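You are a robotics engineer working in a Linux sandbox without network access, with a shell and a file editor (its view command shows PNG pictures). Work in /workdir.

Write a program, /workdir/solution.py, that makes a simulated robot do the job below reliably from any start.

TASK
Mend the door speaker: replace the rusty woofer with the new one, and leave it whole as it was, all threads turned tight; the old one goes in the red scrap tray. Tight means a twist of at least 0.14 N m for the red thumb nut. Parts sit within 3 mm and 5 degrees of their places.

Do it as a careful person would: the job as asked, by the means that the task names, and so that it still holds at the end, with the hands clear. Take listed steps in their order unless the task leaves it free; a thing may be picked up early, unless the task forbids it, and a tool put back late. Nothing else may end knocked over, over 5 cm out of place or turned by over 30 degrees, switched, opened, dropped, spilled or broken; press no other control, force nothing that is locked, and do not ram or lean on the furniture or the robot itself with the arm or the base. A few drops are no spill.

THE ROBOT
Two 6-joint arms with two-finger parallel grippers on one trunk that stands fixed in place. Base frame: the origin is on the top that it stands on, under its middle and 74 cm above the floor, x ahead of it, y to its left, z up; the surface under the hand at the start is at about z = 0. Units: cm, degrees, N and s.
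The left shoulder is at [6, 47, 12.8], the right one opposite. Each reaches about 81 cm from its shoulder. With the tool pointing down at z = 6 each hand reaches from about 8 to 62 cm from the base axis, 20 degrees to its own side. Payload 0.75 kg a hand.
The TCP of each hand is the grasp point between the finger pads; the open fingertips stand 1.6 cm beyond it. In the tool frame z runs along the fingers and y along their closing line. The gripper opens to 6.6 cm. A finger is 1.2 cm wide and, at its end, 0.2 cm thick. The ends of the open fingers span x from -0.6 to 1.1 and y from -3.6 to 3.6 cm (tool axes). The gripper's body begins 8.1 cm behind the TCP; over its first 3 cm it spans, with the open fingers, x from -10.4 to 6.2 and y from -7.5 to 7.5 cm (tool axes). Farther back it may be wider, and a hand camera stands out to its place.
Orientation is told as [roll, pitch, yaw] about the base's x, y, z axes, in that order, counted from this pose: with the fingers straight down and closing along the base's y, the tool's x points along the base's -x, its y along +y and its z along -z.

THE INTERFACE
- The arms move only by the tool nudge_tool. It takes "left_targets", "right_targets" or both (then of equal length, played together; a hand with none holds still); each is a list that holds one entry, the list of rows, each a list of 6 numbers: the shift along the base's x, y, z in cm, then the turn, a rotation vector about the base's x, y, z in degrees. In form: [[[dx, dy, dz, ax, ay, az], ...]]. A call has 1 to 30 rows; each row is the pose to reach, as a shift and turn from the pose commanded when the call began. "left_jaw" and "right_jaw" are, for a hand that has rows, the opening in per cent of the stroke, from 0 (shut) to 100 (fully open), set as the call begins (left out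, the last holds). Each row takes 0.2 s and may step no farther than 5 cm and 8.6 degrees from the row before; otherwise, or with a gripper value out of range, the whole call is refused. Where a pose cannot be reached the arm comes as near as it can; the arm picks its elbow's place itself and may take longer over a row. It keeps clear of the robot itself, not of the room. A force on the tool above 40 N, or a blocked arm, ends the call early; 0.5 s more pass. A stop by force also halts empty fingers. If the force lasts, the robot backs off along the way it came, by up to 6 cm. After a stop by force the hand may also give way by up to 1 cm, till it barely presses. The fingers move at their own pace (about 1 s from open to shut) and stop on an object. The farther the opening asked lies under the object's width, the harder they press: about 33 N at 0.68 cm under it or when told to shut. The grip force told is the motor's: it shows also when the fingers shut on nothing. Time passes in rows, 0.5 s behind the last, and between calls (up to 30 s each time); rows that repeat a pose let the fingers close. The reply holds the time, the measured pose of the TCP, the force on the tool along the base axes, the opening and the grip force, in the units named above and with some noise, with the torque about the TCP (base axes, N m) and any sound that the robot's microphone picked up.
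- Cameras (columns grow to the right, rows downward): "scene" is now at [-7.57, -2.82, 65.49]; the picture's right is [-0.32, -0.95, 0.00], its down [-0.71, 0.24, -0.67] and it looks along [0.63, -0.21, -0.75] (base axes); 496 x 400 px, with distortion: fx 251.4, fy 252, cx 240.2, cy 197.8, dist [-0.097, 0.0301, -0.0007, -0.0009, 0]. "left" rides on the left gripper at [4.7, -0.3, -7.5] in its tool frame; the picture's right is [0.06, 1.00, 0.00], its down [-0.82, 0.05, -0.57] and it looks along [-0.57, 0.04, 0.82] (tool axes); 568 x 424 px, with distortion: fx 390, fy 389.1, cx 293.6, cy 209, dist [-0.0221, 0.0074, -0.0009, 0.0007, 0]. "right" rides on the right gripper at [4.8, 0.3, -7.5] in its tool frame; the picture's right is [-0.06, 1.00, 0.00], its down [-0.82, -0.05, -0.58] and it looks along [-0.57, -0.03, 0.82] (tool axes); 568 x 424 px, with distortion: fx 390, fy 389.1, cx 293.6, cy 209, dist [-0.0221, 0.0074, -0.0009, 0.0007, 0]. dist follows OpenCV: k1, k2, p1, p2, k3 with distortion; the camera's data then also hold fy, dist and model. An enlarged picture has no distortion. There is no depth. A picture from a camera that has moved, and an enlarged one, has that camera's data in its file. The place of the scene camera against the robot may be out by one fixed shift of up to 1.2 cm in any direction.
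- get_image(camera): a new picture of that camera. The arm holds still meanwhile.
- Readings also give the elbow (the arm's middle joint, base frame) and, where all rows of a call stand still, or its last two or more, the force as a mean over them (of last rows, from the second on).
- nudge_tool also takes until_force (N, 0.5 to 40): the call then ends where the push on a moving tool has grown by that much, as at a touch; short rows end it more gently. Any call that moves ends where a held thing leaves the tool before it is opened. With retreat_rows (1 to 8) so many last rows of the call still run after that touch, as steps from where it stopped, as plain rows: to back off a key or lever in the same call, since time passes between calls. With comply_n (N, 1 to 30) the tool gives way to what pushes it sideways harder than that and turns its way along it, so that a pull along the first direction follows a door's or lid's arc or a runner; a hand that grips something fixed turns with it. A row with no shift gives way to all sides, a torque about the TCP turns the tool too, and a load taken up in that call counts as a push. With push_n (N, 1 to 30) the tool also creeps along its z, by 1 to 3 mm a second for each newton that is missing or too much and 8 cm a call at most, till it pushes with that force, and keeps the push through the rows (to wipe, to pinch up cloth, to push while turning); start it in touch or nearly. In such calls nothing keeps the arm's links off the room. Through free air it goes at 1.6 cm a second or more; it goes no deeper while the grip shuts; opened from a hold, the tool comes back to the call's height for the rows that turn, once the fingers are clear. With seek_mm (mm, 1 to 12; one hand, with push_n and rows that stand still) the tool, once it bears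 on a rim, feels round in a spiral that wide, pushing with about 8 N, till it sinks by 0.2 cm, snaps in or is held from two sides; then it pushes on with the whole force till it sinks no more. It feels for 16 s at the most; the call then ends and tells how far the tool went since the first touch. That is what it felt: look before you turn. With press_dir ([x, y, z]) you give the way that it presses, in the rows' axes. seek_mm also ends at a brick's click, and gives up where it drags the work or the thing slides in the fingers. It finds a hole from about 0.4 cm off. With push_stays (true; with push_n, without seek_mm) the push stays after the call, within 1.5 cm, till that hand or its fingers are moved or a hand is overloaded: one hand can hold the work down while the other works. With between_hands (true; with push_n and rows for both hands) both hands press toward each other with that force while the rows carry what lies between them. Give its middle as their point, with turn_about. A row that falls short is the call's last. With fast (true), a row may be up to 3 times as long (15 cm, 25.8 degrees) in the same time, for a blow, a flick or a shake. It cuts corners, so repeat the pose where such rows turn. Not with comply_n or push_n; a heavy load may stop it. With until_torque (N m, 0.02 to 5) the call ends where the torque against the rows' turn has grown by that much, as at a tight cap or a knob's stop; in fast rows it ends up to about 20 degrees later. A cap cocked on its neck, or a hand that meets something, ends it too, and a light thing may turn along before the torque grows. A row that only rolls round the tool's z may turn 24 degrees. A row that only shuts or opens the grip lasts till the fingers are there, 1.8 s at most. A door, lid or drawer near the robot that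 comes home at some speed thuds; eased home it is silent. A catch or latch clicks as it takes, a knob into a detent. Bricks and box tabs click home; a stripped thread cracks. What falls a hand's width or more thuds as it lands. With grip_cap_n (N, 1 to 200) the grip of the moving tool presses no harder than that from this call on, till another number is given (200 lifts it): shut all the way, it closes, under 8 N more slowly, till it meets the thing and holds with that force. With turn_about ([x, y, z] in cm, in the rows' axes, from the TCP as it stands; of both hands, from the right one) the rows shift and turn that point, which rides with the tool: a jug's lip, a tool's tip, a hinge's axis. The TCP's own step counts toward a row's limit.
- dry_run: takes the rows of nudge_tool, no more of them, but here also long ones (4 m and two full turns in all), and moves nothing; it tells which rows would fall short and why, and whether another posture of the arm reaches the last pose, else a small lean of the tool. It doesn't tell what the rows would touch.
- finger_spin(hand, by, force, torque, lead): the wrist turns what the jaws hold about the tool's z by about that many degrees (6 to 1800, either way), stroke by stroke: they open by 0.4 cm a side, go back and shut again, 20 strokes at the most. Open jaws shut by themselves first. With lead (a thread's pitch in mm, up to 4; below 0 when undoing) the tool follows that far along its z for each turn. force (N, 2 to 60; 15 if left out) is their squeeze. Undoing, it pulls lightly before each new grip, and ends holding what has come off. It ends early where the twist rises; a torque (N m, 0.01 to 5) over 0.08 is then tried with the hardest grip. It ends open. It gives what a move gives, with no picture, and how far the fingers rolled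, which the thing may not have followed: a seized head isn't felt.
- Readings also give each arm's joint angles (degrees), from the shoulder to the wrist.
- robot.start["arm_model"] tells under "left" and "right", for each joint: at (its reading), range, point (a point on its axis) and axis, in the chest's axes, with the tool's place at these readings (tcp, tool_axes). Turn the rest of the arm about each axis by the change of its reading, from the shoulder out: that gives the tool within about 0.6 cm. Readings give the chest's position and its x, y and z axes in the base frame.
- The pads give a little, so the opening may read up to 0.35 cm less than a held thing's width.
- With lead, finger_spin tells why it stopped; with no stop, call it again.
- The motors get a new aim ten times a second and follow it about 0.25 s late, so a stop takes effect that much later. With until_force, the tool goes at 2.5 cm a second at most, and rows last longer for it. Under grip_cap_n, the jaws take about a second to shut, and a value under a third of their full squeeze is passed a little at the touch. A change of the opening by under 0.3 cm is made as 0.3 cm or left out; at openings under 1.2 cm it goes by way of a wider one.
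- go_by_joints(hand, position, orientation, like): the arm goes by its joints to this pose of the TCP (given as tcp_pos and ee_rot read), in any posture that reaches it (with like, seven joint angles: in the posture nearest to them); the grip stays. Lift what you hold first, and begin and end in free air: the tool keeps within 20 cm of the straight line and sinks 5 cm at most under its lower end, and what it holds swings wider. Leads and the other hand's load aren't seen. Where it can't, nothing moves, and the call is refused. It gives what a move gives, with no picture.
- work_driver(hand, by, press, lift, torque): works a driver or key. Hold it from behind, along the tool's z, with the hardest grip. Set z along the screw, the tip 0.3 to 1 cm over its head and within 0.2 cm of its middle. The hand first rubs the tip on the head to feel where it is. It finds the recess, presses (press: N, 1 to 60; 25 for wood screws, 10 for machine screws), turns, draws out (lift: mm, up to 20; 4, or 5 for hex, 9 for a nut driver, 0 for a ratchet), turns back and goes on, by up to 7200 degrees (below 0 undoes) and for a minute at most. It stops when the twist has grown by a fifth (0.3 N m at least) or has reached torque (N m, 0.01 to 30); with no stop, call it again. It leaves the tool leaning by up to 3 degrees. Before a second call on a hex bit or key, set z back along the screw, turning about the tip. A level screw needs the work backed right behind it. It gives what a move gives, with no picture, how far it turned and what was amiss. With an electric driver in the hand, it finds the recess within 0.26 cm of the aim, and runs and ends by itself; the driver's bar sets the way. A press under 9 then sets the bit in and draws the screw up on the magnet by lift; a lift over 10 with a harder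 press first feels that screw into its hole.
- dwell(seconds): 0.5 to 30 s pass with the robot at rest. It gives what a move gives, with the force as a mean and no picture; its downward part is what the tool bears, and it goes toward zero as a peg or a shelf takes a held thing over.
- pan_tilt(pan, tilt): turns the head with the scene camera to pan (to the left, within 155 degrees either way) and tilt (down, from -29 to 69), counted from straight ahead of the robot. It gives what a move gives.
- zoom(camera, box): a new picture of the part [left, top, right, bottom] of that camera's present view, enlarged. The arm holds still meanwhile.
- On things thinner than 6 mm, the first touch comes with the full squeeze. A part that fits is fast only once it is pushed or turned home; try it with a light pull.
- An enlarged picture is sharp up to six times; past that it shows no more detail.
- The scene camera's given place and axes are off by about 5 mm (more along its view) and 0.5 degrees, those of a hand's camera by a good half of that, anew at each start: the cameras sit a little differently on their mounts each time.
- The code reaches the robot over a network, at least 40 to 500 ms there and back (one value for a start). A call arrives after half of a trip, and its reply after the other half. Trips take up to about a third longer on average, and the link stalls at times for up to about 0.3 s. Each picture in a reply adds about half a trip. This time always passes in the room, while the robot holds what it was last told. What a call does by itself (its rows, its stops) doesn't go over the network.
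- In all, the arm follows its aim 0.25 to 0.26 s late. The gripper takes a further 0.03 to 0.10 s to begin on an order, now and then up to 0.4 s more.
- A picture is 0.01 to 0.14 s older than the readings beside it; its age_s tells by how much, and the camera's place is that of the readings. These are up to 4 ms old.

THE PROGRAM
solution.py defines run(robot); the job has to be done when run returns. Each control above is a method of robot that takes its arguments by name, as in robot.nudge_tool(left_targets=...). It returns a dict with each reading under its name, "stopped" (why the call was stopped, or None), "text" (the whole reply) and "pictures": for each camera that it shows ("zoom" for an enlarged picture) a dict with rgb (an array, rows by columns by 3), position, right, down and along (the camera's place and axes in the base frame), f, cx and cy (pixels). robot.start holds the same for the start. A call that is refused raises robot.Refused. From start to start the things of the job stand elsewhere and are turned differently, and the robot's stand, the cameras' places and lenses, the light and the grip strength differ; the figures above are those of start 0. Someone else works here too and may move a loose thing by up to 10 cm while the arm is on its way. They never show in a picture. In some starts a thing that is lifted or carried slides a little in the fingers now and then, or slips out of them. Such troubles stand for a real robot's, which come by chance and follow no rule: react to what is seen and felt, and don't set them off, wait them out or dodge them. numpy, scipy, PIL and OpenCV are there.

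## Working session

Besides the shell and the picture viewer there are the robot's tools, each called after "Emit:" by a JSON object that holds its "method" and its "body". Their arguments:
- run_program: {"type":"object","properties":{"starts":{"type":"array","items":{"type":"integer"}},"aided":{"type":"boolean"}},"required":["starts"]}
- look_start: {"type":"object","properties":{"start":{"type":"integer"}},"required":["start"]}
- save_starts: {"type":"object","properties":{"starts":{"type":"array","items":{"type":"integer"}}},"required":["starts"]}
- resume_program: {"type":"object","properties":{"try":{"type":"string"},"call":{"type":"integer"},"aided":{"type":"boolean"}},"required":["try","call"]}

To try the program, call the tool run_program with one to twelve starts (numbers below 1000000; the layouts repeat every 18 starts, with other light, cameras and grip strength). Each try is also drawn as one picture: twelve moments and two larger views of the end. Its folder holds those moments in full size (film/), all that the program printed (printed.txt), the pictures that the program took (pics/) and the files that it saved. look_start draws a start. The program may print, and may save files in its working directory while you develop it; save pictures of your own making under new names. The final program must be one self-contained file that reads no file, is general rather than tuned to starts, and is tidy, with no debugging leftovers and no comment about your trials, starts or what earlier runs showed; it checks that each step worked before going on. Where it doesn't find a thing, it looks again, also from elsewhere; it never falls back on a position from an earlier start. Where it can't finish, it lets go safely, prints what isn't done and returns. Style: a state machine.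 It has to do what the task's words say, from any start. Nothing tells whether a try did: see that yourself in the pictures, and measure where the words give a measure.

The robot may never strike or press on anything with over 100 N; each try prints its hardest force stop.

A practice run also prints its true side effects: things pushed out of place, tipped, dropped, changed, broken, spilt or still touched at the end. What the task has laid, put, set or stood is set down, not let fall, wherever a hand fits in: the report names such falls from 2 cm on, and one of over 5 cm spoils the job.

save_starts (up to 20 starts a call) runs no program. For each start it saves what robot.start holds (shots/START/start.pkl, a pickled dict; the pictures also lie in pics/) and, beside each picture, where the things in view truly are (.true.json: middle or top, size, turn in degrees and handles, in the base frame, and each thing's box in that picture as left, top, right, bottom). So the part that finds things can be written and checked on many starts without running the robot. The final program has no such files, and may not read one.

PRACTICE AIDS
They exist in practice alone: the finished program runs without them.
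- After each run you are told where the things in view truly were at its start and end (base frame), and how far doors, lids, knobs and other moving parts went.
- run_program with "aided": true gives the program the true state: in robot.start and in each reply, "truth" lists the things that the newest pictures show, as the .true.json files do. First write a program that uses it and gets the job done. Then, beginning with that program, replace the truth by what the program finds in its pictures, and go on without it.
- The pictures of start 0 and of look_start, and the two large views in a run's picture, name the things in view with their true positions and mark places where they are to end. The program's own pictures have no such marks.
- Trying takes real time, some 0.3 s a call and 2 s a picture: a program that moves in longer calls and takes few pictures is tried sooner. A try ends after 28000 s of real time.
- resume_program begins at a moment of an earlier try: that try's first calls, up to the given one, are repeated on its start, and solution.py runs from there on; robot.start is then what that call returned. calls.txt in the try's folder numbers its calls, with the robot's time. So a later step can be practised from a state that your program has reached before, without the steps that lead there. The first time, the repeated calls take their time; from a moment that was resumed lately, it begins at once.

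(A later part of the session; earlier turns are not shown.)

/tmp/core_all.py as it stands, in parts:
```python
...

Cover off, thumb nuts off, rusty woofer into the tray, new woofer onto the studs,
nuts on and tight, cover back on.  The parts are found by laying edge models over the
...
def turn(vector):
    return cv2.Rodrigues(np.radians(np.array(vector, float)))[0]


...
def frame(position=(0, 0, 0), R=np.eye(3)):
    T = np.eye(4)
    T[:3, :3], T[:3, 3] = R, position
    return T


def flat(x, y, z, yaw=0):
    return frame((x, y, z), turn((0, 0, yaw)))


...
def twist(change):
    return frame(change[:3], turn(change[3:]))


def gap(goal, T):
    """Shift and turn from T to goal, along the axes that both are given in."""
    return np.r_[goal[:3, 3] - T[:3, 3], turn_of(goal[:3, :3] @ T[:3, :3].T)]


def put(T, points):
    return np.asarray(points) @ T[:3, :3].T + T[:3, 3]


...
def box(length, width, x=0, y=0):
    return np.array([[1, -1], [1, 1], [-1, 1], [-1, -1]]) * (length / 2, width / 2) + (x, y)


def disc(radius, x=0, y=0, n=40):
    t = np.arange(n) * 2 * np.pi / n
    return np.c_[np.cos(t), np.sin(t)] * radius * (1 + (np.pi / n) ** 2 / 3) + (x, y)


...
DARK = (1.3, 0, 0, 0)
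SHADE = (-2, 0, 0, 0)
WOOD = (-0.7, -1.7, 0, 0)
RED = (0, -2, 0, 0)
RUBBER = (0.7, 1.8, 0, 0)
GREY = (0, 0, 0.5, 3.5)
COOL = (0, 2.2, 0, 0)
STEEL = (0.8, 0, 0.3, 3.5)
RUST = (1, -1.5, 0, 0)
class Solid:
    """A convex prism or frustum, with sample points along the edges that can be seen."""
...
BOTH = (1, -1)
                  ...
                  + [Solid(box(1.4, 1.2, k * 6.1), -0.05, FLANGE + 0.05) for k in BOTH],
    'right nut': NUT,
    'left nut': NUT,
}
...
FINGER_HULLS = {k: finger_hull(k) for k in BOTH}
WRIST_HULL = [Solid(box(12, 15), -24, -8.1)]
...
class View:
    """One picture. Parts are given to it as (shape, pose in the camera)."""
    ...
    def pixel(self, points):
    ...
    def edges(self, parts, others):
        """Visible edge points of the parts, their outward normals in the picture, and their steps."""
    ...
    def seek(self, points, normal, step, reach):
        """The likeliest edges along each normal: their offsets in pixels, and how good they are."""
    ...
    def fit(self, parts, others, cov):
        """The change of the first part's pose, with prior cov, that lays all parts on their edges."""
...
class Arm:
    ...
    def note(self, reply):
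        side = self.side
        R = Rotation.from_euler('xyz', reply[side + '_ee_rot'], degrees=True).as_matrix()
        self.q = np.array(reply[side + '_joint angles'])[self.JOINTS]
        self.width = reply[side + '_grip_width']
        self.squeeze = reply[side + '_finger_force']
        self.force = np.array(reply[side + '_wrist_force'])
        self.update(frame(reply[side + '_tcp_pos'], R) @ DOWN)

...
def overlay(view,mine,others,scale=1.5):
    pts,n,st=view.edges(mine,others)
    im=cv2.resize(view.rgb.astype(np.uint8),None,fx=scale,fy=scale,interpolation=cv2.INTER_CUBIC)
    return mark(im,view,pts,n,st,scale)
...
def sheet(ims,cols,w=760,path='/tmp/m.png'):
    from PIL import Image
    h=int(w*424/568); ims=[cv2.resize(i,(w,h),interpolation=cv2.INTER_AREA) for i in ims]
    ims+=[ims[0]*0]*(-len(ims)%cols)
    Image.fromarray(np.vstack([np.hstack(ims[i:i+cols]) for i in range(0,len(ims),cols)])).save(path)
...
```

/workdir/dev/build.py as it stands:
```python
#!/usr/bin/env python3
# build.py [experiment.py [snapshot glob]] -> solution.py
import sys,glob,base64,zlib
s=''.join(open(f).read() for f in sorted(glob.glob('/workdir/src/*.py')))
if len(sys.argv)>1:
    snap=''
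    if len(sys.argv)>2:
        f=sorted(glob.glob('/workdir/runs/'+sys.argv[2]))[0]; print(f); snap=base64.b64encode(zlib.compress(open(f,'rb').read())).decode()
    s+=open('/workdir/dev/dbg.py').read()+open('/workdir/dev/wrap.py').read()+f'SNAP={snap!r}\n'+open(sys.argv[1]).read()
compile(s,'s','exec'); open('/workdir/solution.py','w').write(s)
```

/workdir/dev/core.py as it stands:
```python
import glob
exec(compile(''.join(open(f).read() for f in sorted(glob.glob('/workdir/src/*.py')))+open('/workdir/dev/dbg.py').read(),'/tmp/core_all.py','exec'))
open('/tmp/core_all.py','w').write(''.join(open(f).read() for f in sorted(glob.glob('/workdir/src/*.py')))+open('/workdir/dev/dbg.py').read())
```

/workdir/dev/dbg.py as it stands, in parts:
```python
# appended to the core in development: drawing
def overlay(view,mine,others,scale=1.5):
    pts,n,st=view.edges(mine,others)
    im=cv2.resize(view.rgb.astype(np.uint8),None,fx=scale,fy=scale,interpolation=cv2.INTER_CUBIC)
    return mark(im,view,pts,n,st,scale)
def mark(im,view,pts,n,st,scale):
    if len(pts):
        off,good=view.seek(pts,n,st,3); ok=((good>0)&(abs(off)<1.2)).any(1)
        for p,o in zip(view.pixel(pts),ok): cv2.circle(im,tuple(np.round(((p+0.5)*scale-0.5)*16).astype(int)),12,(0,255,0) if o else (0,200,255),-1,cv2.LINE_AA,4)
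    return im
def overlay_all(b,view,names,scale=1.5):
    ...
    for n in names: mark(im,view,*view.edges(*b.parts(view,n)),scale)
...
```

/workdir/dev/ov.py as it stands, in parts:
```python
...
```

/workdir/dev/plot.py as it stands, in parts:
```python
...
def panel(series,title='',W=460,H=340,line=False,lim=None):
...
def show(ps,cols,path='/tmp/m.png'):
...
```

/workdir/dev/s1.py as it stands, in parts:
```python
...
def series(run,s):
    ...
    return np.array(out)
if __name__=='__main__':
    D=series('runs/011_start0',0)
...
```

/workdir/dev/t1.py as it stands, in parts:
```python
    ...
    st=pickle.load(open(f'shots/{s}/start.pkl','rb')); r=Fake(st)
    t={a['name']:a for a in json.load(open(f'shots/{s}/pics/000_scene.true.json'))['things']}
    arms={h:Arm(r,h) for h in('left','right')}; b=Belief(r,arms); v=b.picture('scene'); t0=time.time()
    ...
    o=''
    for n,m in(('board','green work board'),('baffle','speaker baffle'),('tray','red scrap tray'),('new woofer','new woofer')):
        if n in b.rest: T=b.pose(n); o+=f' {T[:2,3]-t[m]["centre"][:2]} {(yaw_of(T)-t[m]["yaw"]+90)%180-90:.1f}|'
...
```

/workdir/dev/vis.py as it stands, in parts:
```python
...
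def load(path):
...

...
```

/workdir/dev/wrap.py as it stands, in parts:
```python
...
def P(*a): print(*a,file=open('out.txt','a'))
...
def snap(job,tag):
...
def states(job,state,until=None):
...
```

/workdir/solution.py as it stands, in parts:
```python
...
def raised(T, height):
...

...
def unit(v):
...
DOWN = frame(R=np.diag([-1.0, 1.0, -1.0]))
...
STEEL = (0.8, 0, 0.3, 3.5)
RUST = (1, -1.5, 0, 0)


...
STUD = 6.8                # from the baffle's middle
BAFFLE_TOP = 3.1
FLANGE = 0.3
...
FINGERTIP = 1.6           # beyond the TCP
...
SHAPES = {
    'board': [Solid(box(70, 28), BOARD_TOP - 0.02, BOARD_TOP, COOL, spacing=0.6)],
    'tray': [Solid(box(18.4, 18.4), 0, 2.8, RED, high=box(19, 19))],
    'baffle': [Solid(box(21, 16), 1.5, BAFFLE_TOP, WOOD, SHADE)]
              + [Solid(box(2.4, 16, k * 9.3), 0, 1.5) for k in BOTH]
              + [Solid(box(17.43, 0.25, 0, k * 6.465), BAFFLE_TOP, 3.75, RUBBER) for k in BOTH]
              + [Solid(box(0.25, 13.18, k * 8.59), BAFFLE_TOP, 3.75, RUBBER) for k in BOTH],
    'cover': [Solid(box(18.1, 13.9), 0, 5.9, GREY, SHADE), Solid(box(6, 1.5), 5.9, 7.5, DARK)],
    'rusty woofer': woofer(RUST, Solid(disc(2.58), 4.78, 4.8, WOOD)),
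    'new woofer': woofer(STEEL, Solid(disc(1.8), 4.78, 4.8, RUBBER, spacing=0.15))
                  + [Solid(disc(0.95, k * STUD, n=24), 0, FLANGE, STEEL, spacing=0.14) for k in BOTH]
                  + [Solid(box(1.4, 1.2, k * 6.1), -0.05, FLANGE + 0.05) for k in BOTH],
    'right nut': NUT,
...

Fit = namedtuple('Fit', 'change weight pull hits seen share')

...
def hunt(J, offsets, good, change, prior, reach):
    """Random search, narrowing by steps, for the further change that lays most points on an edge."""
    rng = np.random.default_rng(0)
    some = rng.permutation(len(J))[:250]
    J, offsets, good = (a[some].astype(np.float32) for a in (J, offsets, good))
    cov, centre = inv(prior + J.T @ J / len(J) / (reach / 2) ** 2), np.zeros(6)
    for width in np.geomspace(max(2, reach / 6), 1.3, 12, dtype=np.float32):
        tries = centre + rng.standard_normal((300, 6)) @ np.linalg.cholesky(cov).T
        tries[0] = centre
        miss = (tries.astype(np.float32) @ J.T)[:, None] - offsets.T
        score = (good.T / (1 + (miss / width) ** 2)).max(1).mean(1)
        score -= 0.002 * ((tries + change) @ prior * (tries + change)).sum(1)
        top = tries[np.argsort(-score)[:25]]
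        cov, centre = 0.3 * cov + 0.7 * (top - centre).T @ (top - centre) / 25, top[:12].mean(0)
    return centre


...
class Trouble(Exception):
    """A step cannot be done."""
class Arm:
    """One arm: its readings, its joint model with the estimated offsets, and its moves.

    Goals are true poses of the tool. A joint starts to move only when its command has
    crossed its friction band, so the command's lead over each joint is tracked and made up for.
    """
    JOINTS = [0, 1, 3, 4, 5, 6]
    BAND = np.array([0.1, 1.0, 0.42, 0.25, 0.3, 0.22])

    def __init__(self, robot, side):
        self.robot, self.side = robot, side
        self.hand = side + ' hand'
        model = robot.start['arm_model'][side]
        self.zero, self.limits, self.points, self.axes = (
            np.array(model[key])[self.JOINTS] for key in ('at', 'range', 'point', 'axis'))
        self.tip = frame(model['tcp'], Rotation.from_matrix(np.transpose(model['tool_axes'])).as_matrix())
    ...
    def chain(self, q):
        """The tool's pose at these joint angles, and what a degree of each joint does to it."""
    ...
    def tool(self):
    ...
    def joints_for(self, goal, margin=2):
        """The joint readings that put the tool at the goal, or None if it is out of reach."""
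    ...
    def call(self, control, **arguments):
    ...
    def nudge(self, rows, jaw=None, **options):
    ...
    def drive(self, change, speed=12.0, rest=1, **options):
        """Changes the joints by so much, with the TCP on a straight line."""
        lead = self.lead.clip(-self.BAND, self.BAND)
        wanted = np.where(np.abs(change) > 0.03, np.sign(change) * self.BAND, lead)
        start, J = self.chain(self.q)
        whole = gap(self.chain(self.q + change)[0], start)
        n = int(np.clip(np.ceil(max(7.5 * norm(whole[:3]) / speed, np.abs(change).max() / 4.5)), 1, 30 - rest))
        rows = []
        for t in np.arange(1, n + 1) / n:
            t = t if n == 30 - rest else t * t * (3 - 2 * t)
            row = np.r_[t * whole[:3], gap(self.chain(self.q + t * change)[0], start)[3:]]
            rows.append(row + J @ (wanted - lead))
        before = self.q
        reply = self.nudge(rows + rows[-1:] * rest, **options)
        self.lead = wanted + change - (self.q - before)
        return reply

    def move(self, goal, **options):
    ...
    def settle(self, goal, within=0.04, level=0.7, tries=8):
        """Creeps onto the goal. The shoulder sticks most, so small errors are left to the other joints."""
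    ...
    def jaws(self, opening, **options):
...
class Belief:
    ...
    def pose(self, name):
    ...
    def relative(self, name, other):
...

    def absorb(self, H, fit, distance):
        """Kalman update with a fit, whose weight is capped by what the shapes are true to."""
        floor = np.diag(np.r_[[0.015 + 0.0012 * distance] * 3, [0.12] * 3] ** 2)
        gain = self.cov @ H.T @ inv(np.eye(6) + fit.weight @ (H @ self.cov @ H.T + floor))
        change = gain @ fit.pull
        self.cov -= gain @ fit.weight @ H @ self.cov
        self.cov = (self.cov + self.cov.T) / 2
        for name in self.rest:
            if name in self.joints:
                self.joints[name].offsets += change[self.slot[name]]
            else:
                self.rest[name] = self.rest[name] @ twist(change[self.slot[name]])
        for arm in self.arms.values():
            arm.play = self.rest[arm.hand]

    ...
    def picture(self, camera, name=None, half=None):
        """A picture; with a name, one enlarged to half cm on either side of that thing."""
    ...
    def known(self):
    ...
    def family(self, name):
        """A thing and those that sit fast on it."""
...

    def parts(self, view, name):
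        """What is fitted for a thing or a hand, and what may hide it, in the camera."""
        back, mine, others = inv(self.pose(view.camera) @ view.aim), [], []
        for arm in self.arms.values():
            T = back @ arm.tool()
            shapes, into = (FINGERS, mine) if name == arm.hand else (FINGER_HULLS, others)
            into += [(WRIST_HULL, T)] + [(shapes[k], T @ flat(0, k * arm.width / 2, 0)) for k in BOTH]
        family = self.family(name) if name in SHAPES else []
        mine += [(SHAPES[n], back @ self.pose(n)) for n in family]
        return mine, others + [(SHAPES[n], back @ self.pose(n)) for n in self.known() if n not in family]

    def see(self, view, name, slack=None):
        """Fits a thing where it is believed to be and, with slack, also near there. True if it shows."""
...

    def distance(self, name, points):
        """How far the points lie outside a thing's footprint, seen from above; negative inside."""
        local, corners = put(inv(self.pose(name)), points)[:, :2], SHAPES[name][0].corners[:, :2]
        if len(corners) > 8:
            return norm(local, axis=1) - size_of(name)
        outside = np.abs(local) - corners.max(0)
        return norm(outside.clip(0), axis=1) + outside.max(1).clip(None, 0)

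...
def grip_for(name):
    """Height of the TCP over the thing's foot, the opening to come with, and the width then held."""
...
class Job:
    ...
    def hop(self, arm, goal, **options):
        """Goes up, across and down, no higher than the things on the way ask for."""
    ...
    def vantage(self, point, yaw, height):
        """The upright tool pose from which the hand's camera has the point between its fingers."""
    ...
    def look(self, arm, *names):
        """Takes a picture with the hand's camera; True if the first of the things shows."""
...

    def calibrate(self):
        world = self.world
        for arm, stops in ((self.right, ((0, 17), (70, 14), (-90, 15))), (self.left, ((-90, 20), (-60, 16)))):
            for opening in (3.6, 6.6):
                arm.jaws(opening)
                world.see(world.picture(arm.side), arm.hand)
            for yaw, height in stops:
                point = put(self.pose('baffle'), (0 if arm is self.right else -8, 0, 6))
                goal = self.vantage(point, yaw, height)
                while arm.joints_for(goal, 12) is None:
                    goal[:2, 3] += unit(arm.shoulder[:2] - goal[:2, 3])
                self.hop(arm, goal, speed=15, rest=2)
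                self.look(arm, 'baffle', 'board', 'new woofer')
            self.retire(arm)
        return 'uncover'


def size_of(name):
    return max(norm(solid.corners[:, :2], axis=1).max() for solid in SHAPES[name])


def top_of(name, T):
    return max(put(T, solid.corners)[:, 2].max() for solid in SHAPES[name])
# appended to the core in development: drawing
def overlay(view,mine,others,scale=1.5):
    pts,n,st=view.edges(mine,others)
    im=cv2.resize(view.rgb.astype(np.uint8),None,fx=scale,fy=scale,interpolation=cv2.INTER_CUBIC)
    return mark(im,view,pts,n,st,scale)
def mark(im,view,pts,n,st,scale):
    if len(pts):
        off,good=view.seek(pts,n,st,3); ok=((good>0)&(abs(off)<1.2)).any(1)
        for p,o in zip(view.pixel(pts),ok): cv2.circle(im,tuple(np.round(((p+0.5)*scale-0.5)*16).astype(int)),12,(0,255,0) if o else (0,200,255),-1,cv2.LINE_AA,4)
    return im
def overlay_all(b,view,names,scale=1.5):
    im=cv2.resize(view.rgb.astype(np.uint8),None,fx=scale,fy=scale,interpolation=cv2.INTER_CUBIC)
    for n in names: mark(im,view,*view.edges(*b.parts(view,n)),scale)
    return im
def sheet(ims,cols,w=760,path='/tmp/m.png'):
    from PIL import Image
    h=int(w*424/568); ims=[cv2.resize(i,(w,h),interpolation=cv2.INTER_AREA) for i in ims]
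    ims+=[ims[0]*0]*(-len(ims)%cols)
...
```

View /tmp/m.png

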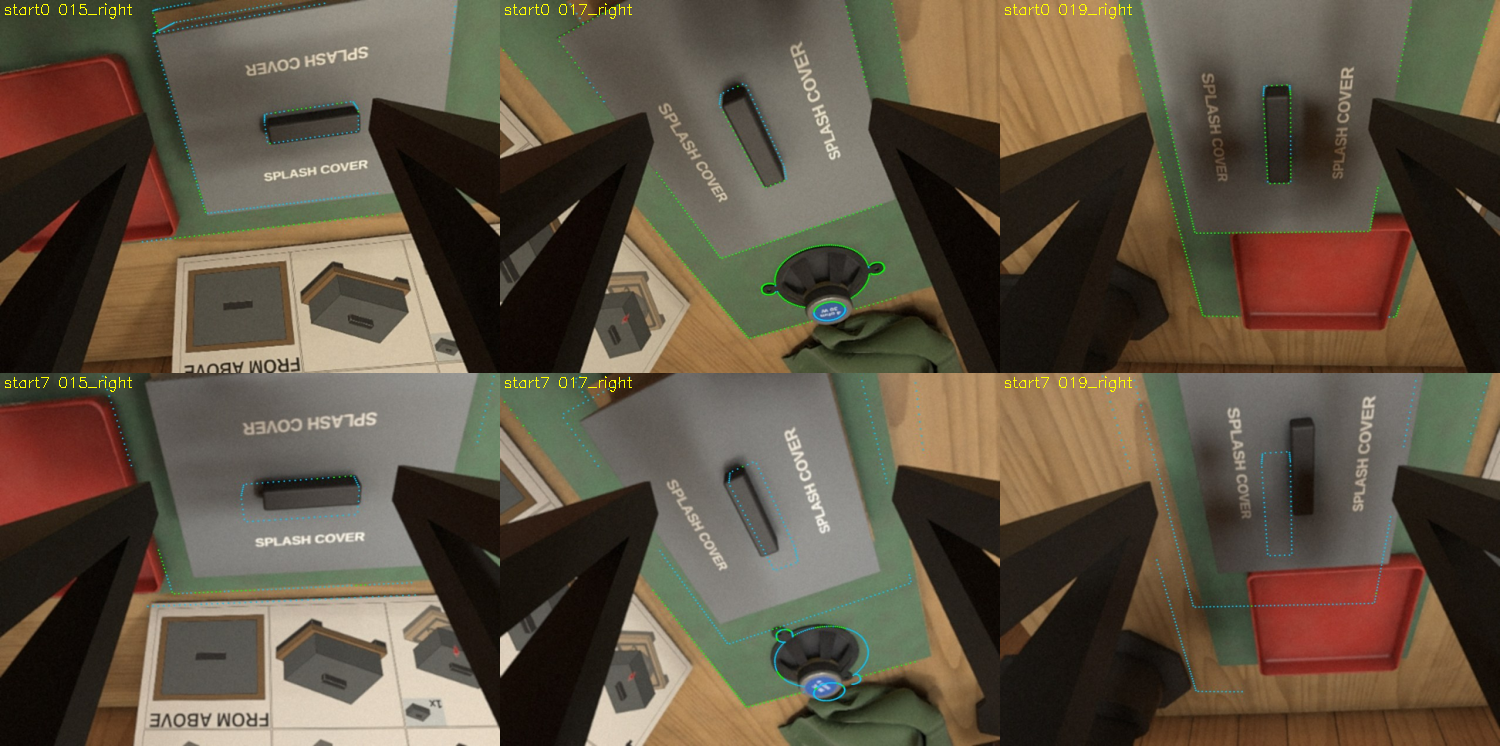

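```bash
cd /workdir; cat > dev/s2.py <<'E'
import sys; sys.path.insert(0,'/workdir/dev')
from s1 import *
from scipy.optimize import least_squares
ps=[]
for run,s in (('runs/011_start0',0),('runs/011_start7',7)):
    D=series(run,s); D=D[D[:,0]>29]
    segs=[];cur=[]
    for d in D:
        if d[1]>3 or abs(d[8:]).max()>2:
            if len(cur)>4: segs.append(np.array(cur))
            cur=[]
        else: cur.append(d)
    for j in range(6):
        def res(p,pts=None):
            r=[]
            for g,l0 in zip(segs,p[3:]):
                lag=l0
                for d in g:
                    u=lag+d[2+j]; r.append(d[8+j]-p[1]*np.sign(u)*max(abs(u)-p[0],0)-p[2]*u); lag=u-d[8+j]
                    if pts is not None: pts.append((u,d[8+j]))
            return np.array(r)
        best=min((least_squares(res,np.r_[b,1,0.05,np.array([np.sign(-g[:,2+j].mean())*k*b for g in segs])]) for b in(0.05,0.2,0.5,1.2) for k in (0,1)),key=lambda o:o.cost)
        pts=[]; r=res(best.x,pts); print(run,j+1,'band,gain,creep',best.x[:3],'rms',r.std().round(3)); pts=np.array(pts); ps.append(panel([pts.T],f'{s} J{j+1} dq vs lag',380,280))
show(ps,4)
E
python3 dev/s2.py
```

```text
runs/011_start0 1 band,gain,creep [0.18 0.85 0.21] rms 0.042
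runs/011_start0 2 band,gain,creep [1.45 1.63 0.03] rms 0.056
runs/011_start0 3 band,gain,creep [   0.    605.   -604.35] rms 0.155
runs/011_start0 4 band,gain,creep [ 0.06  1.5  -0.62] rms 0.102
runs/011_start0 5 band,gain,creep [ 0.04  1.86 -1.12] rms 0.167
runs/011_start0 6 band,gain,creep [ 0.08  1.96 -0.97] rms 0.133
runs/011_start7 1 band,gain,creep [0.11 0.88 0.11] rms 0.05
runs/011_start7 2 band,gain,creep [1.09 0.78 0.03] rms 0.057
runs/011_start7 3 band,gain,creep [ 0.27  0.94 -0.06] rms 0.17
runs/011_start7 4 band,gain,creep [0.4  1.1  0.44] rms 0.113
runs/011_start7 5 band,gain,creep [0.91 0.71 0.66] rms 0.156
runs/011_start7 6 band,gain,creep [0.26 1.03 0.19] rms 0.099
```

View /tmp/m.png

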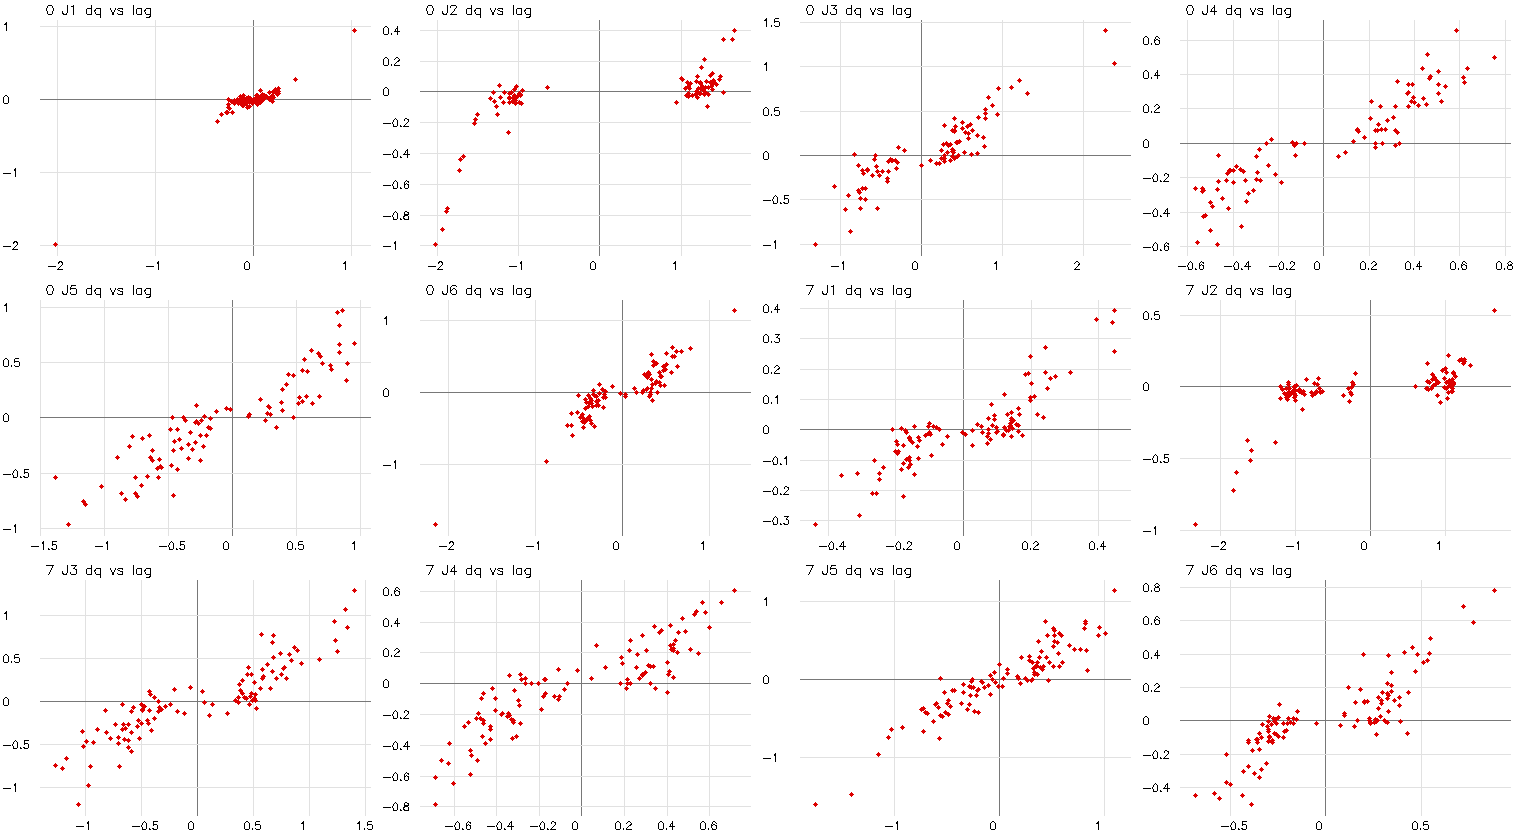

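```bash
cd /workdir; cp /tmp/pnp.pkl /tmp/fing.pkl dev/ 2>/dev/null; cat > dev/gfit.py <<'E'
"""Geometry fit: data = [(view, {name: pose in camera}, lead names (rigid), hand pose, width)]"""
import sys,pickle,json,time; sys.path.insert(0,'/workdir/dev')
from core import *
import core
G0=dict(cx=18.1,cy=13.9,ch=5.9,hx=6.0,hy=1.5,hh=7.5,slab0=1.5,lipx=17.43,lipy=13.18,lipw=0.25,liph=0.65,tb=18.4,tt=19,tc=0.4,th=2.8,R=5.9,fl=0.3,lab=1.8,labz=4.8,ear=0.95,stud=6.8,hole=0.35,
        bx=70,by=28,capR=2.58,capz=4.8,headR=1.08,head0=1.46,head1=2.45,bore=0.26,shank=0.6,magR=2.75,mag0=3.25,mag1=4.7,studR=0.25,studz=4.5,holeR=4.9)
def chamfer(a,c): h=a/2; return np.array([(h,-h+c),(h,h-c),(h-c,h),(-h+c,h),(-h,h-c),(-h,-h+c),(-h+c,-h),(h-c,-h)])
def shapes(g):
    g=type('g',(),g); top=3.1+g.liph
    def wf(rim,cap): return [Solid(disc(g.R,n=72),0,g.fl,rim),Solid(disc(5.0,n=20),g.fl,2.95,high=disc(2.2,n=20)),Solid(disc(g.magR),g.mag0,g.mag1),cap]
    nut=[Solid(disc(g.headR,n=32),g.head0,g.head1,RED,SHADE,spacing=0.2),Solid(disc(g.shank,n=16),0,g.head0),Solid(disc(g.bore,n=12),g.head1-.001,g.head1+.001,DARK,spacing=0.15)]
    return {'board':[Solid(box(g.bx,g.by),1.18,1.2,COOL,spacing=0.6)],
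     'tray':[Solid(chamfer(g.tb,g.tc),0,g.th,RED,high=chamfer(g.tt,g.tc),spacing=0.5)],
     'baffle':[Solid(box(21,16),g.slab0,3.1,WOOD,SHADE)]+[Solid(box(2.4,16,k*9.3),0,g.slab0) for k in BOTH]+[Solid(box(g.lipx,g.lipw,0,k*(g.lipy-g.lipw)/2),3.1,top,RUBBER) for k in BOTH]+[Solid(box(g.lipw,g.lipy,k*(g.lipx-g.lipw)/2),3.1,top,RUBBER) for k in BOTH],
     'cover':[Solid(box(g.cx,g.cy),0,g.ch,GREY,SHADE),Solid(box(g.hx,g.hy),g.ch,g.hh,DARK)],
     'rusty woofer':wf(RUST,Solid(disc(g.capR),g.capz-.02,g.capz,WOOD)),
     'new woofer':wf(STEEL,Solid(disc(g.lab),g.labz-.02,g.labz,RUBBER,spacing=0.15))+[Solid(disc(g.ear,k*g.stud,n=24),0,g.fl,STEEL,spacing=0.14) for k in BOTH]+[Solid(box(1.4,1.2,k*6.1),-.05,g.fl+.05) for k in BOTH]+[Solid(disc(g.hole,k*g.stud,n=12),g.fl-.001,g.fl+.001,(0,0,1.5,3),spacing=0.15) for k in BOTH],
     'right nut':nut,'left nut':nut}
def scene(S,d,x):
    v,poses,mine,hands=d; lead=poses[mine[0]]; M=lead@twist(x)@inv(lead)
    oth=[(S[n],T) for n,T in poses.items() if n not in mine]
    for T,w in hands: oth+=[(FINGER_HULLS[k],T@flat(0,k*w/2,0)) for k in BOTH]+[(WRIST_HULL,T)]
    return [(S[n],M@poses[n]) for n in mine],oth
def gfit(data,g,keys,rounds=3,shapes=shapes,sd=0.3,cov=np.diag([.5,.5,.5,1,1,1])**2):
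    g=dict(g); X=[np.zeros(6) for d in data]; g0=dict(g)
    for it in range(rounds):
        S=shapes(g); Sk=[shapes({**g,k:g[k]+1e-5}) for k in keys]; H=np.eye(len(keys))/sd**2; b=np.array([g0[k]-g[k] for k in keys])/sd**2; sh=[]
        for i,d in enumerate(data):
            v=d[0]; mine,oth=scene(S,d,X[i]); f=v.fit(mine,oth,cov*(1 if it==0 else 0.1)); X[i]=gap(twist(X[i])@twist(f.change),np.eye(4)); sh.append(f.share)
            if f.share<0.55: continue
            mine,oth=scene(S,d,X[i]); P,n,st=v.edges(mine,oth); uv=v.pixel(P); off,good=v.seek(P,n,st,5)
            sc=(2.5,1.5,1)[min(it,2)]; w=0.3*good/(1+(off/sc)**2)**2; r=off[np.arange(len(P)),w.argmax(1)]; w=w.max(1)
            lead=mine[0][1]; J=[((v.pixel(put(lead@twist(e)@inv(lead),P))-uv)*n).sum(1)/1e-4 for e in 1e-4*np.eye(6)]
            for Q in Sk:
                Pk=v.edges(*scene(Q,d,X[i]))[0]
                J.append(((v.pixel(Pk)-uv)*n).sum(1)/1e-5 if len(Pk)==len(P) and abs(Pk-P).max()<1e-3 else np.nan*r)
            J=np.array(J).T
            if np.isnan(J).any(): continue
            A=J.T@(J*w[:,None]); c=J.T@(w*r); K=A[6:,:6]@inv(A[:6,:6]+inv(cov)); H+=A[6:,6:]-K@A[:6,6:]; b+=c[6:]-K@c[:6]
        d=solve(H,b)
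        for k,e in zip(keys,d): g[k]+=e
        print('share',np.mean(sh).round(3),np.min(sh).round(2),' '.join(f'{k}={g[k]:.3f}({s*1000:.0f})' for k,s in zip(keys,np.sqrt(np.diag(inv(H))))),flush=True)
    return g,X
def loadview(f):
    from PIL import Image
    p={k:(np.array(v) if isinstance(v,list) else v) for k,v in json.load(open(f[:-4]+'.json')).items()}; p['rgb']=np.array(Image.open(f).convert('RGB')); return View('x',p)
if __name__=='__main__':
    data=[]
    for s,cam,r,Tr,x,cov,sh,M,f in pickle.load(open('dev/pnp.pkl','rb')):
        if sh<0.7 or r[cam+'_grip_width']<6: continue
        t={a['name']:a for a in json.load(open(f'shots/{s}/pics/000_scene.true.json'))['things']}
        c=t['speaker baffle']['centre']; B=flat(c[0],c[1],1.2,-90); w=t['new woofer']; Ci=inv(frame(Tr[:3,3]+x[:3],turn(x[3:])@Tr[:3,:3])@M)
        ps={'baffle':B,'cover':B@flat(0,0,3.1),'board':flat(c[0]+2,c[1],0,-90),'tray':flat(c[0]+4,c[1]-24.3,1.2),'new woofer':flat(*w['centre'][:2],1.2,w['yaw'])}
        data.append((loadview(f),{n:Ci@T for n,T in ps.items()},list(ps),[(inv(M),6.6)]))
    data=data[::2]; print(len(data))
    g,X=gfit(data,G0,'cx cy ch hx hy hh slab0 tb tt tc th R fl lab labz ear stud hole bx by'.split(),4)
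    S=shapes(g); sheet([overlay(data[i][0],*scene(S,data[i],X[i])) for i in (0,7,16,17)],2)
E
time python3 dev/gfit.py
```

```text
47
share 0.868 0.7 cx=18.127(11) cy=13.890(11) ch=5.823(12) hx=5.876(22) hy=1.378(13) hh=7.475(19) slab0=1.530(15) tb=18.545(211) tt=19.003(35) tc=0.534(97) th=2.671(48) R=5.895(9) fl=0.309(26) lab=1.949(20) labz=4.881(29) ear=0.954(12) stud=6.784(17) hole=0.319(20) bx=69.893(93) by=27.862(19)
share 0.91 0.74 cx=18.121(7) cy=13.902(7) ch=5.805(9) hx=5.879(12) hy=1.345(8) hh=7.471(14) slab0=1.532(12) tb=18.570(24) tt=19.016(24) tc=0.560(34) th=2.630(27) R=5.897(9) fl=0.295(24) lab=1.964(15) labz=4.879(24) ear=0.953(11) stud=6.785(16) hole=0.310(21) bx=69.839(82) by=27.826(14)
share 0.917 0.74 cx=18.120(8) cy=13.903(7) ch=5.800(9) hx=5.882(13) hy=1.337(9) hh=7.469(14) slab0=1.531(13) tb=18.575(26) tt=19.027(26) tc=0.570(38) th=2.620(27) R=5.898(9) fl=0.289(25) lab=1.969(15) labz=4.878(25) ear=0.952(12) stud=6.788(17) hole=0.307(23) bx=69.827(83) by=27.819(14)
share 0.921 0.75 cx=18.119(8) cy=13.904(7) ch=5.797(9) hx=5.884(13) hy=1.331(9) hh=7.470(14) slab0=1.532(13) tb=18.578(26) tt=19.031(26) tc=0.575(37) th=2.616(27) R=5.898(9) fl=0.287(24) lab=1.972(14) labz=4.879(24) ear=0.950(12) stud=6.791(17) hole=0.304(23) bx=69.824(83) by=27.817(14)
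real	1m4.074s
user	1m3.483s
sys	0m0.693s
```

View /tmp/m.png

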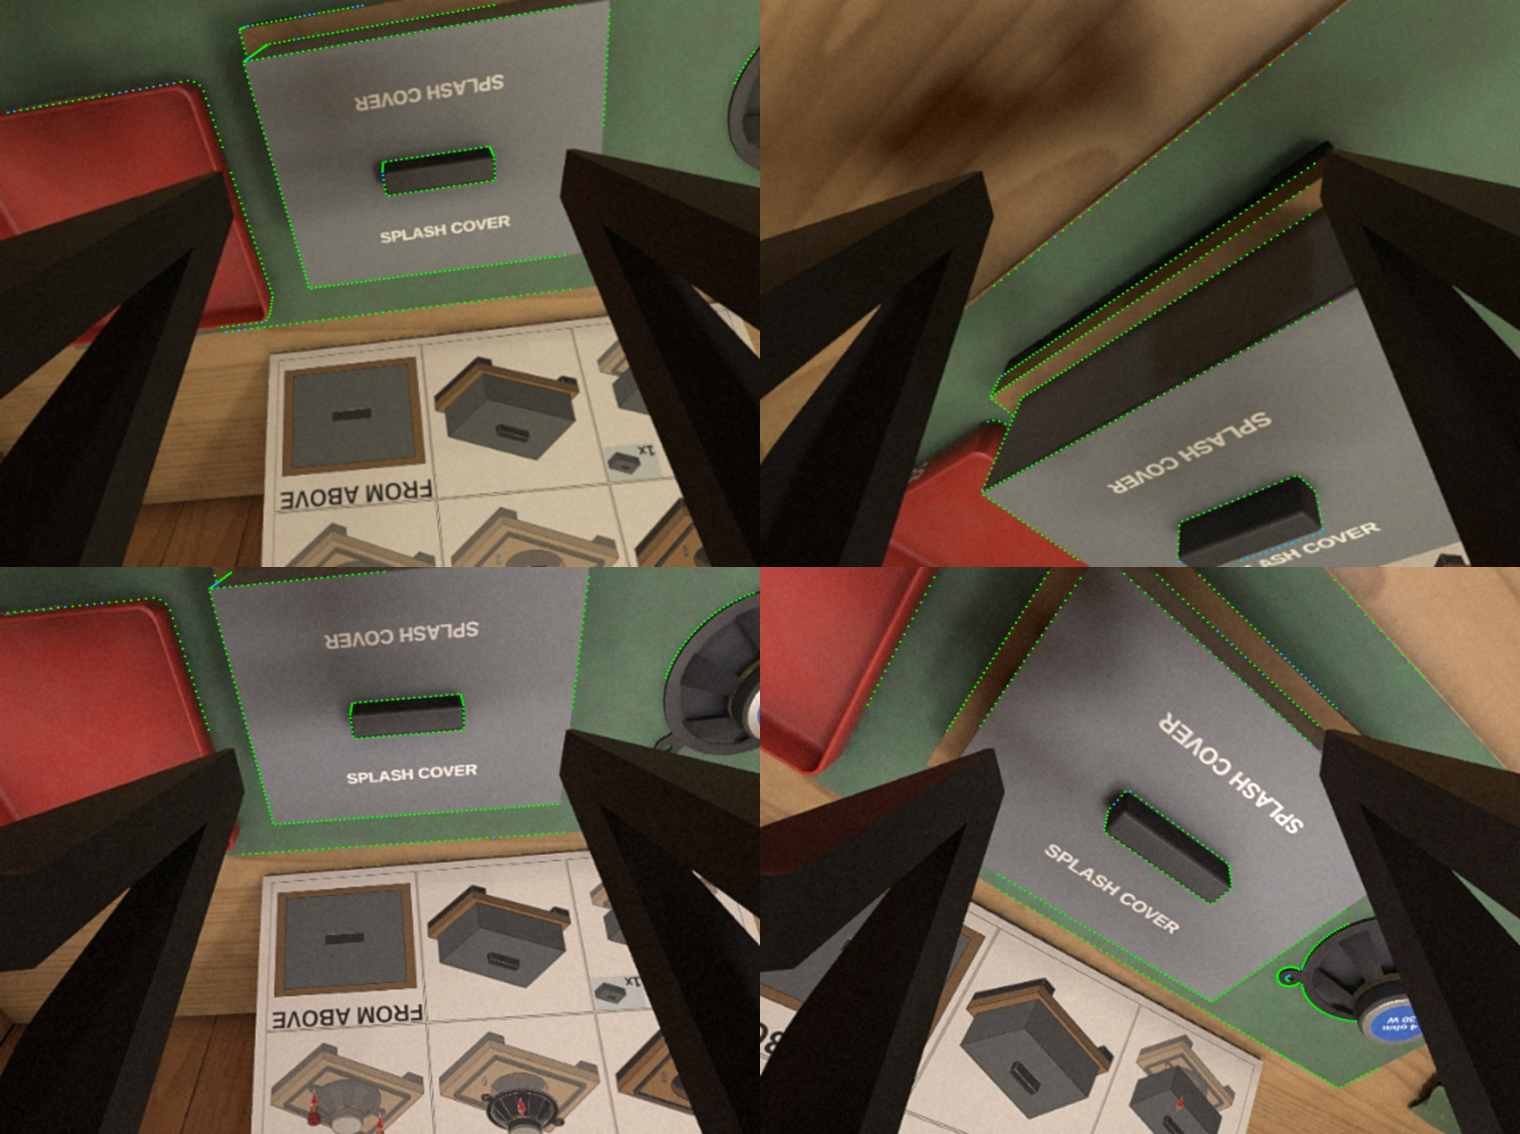

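```bash
cd /workdir
python3 - <<'E'
def sub(p,*pairs):
    s=open(p).read()
    for a,b in pairs:
        assert a in s,(p,a); s=s.replace(a,b)
    open(p,'w').write(s)
open('/workdir/dev/ed.py','w').write('''def sub(p,*pairs):
    p='/workdir/src/'+[f for f in sorted(__import__('os').listdir('/workdir/src')) if f.startswith(p)][0]; s=open(p).read()
    for a,b in zip(pairs[::2],pairs[1::2]):
        if '…' in a:
            x,y=a.split('…'); i=s.index(x); j=s.index(y,i+len(x)); s=s[:i]+b+s[j:]
        else:
            assert s.count(a)==1,(p,a,s.count(a)); s=s.replace(a,b)
    open(p,'w').write(s)
''')
import sys; sys.path.insert(0,'/workdir/dev')
from ed import sub
sub('b',"box(70, 28), BOARD","box(69.8, 27.8), BOARD",
"Solid(box(18.4, 18.4), 0, 2.8, RED, high=box(19, 19))","Solid(box(18.55, 18.55), 0, 2.62, RED, high=box(19, 19), spacing=0.5)",
"Solid(box(18.1, 13.9), 0, 5.9, GREY, SHADE), Solid(box(6, 1.5), 5.9, 7.5, DARK)","Solid(box(18.12, 13.9), 0, 5.8, GREY, SHADE), Solid(box(5.88, 1.33), 5.8, 7.47, DARK)",
"disc(1.8), 4.78, 4.8, RUBBER","disc(1.97), 4.83, 4.85, RUBBER",
"+ [Solid(box(1.4, 1.2, k * 6.1), -0.05, FLANGE + 0.05) for k in BOTH],","+ [Solid(box(0.8, 1.2, k * 5.9), -0.05, FLANGE + 0.05) for k in BOTH]\n                  + [Solid(disc(0.31, k * STUD, n=12), 0.299, 0.301, HOLE, spacing=0.15) for k in BOTH],",
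"RUST = (1, -1.5, 0, 0)","RUST = (1, -1.5, 0, 0)\nHOLE = (0, 0, 1.5, 3)")
sub('c',"    rng = np.random.default_rng(0)\n    some = rng.permutation","    some = RANDOM.permutation","rng.standard_normal","RANDOM.standard_normal",
"Fit = namedtuple(","RANDOM = np.random.default_rng(0)\nFit = namedtuple(")
sub('d',"[0.1, 1.0, 0.42, 0.25, 0.3, 0.22]","[0.08, 1.2, 0.27, 0.13, 0.15, 0.15]",
"np.sign(change) * self.BAND, lead)","np.sign(change) * self.BAND, 0.6 * lead)",
"    def settle(…    def jaws",'''    def settle(self, goal, within=0.05, tries=8):
        """Creeps onto the goal. Shoulder and elbow stick most, so small errors are left to the wrist."""
        weights = np.array([20, 20, 6, 1, 1, 1])
        for _ in range(tries):
            miss = gap(goal, self.tool())
            if norm(miss[:3] * weights[:3]) < 20 * within and norm(miss[3:]) < 0.8:
                return True
            J, free = self.chain(self.q + self.offsets)[1], np.ones(6)
            change = solve(J, miss)
            for joint, least in ((1, 0.45), (2, 0.22)):
                if abs(change[joint]) < least:
                    free[joint] = 0
                    change = np.linalg.lstsq(J * free * weights[:, None], miss * weights, rcond=None)[0]
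            self.drive(0.9 * change, speed=5)
        return False

''')
sub('e',"def absorb(self, H, fit, distance):","def absorb(self, H, fit, distance, rough=1):",
"[0.12] * 3] ** 2)","[0.12] * 3] ** 2) * rough ** 2",
"    def distance(self",'''    def align(self, view):
        """Fits all things as one, for a camera whose place is still too vague to tell them apart."""
        mine, others = self.parts(view, 'baffle', self.known())
        H = self.relative('baffle', view.camera)
        fit = max((view.fit(mine, others, H @ self.cov @ H.T) for _ in range(3)), key=lambda fit: fit.hits)
        if fit.share >= self.ENOUGH:
            self.absorb(H, fit, norm(mine[0][1][:3, 3]), rough=5)
        return fit.share >= self.ENOUGH

    def distance(self''',
"def parts(self, view, name):","def parts(self, view, name, also=()):",
"family = self.family(name) if name in SHAPES else []","family = list(dict.fromkeys([*self.family(name), *also])) if name in SHAPES else []")
sub('f',"    def vantage(…    def look",'''    def vantage(self, arm, point, yaw, height):
        """An upright tool pose, within reach, from which the hand's camera looks at the point."""
        goal = flat(*point, yaw) @ flat(4.75 - 0.6 * (height + 7.5), 0, height) @ DOWN
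        while norm(goal[:2, 3] - arm.shoulder[:2]) > 30 and arm.joints_for(goal, 12) is None:
            goal[:2, 3] += unit(arm.shoulder[:2] - goal[:2, 3])
        return goal

''',"    def calibrate(…\n\ndef size_of",'''    def calibrate(self):
        """Learns from the fingers where each hand's camera sits, and from the speaker how each arm is off."""
        world = self.world
        for arm, shift, stops in ((self.left, -8, ((-75, 24), (-100, 18))),
                                  (self.right, 0, ((0, 24), (60, 20), (-90, 18)))):
            for opening in (3.6, 6.6):
                arm.jaws(opening)
                world.see(world.picture(arm.side), arm.hand)
            aligned = False
            for yaw, height in stops:
                self.hop(arm, self.vantage(arm, put(self.pose('baffle'), (shift, 0, 4)), yaw, height), speed=15)
                view = world.picture(arm.side)
                aligned = aligned or world.align(view)
                for name in ('baffle', 'board', 'new woofer') if aligned else ():
                    world.see(view, name)
            if not aligned:
                raise Trouble(f'the {arm.side} hand does not see the speaker')
        return 'uncover'

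    def ledge(self):
        """The left hand's pose with its shut fingertips on the baffle's left ledge, leaning outwards."""
        return self.pose('baffle') @ frame((-9.85, 0, BAFFLE_TOP), turn((0, -30, 0)) @ turn((0, 0, 180))) \\
            @ DOWN @ flat(-0.38, 0, -FINGERTIP)

    def uncover(self):
        world, left, right = self.world, self.left, self.right
        left.move(self.ledge() @ flat(0, 0, -10), jaw=6.6)
        left.move(self.ledge() @ flat(0, 0, -4))
        self.look(left, 'baffle')
        left.move(self.ledge() @ flat(0, 0, -1.5), jaw=0, speed=5, rest=4)
        left.settle(self.ledge() @ flat(0, 0, -1.2), 0.1)
        grip = flat(-1.0, 0, grip_for('cover').height) @ DOWN
        self.hop(right, raised(self.pose('cover') @ grip, 4), jaw=4)
        self.look(right, 'baffle')
        right.move(raised(self.pose('cover') @ grip, 0.3), speed=5)
        right.settle(self.pose('cover') @ grip, 0.08)
        left.move(self.ledge(), speed=3)
        left.nudge(np.zeros((13, 6)), push_n=20, push_stays=True, press_dir=[0, 0, -1])
        self.look(right, 'baffle')
        right.jaws(0)
        return 'pull'
''')
E
cat > dev/x2.py <<'E'
def tell(job,tag):
    t={a['name']:a for a in job.robot.truth or []}
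    P('TRUTH',tag,[(n[-8:],a['centre'],a['yaw'],a.get('tilt')) for n,a in t.items() if 'centre' in a and 'yaw' in a and 'board' not in n])
def experiment(job,state):
    states(job,state,'pull'); snap(job,'pull'); w=job.world; r=job.right; l=job.left
    P('LEFT',gap(inv(job.ledge())@l.tool(),np.eye(4)),'RIGHT',gap(inv(job.pose('cover'))@r.tool(),DOWN))
    w.picture('scene','baffle',20); tell(job,'before')
    z0=r.tool()[2,3]
    for i in range(8):
        r.nudge([[0,0,0.5,0,0,0],[0,0,1,0,0,0],[0,0,1,0,0,0]]); P('UP',r.tool()[2,3]-z0,r.force)
        w.picture('scene','baffle',20); tell(job,i)
        if r.tool()[2,3]-z0>4: break
    l.call('dwell',seconds=0.5); P('LEFT',gap(inv(job.ledge())@l.tool(),np.eye(4)))
E
dev/build.py dev/x2.py
```

```text
(no output)
```

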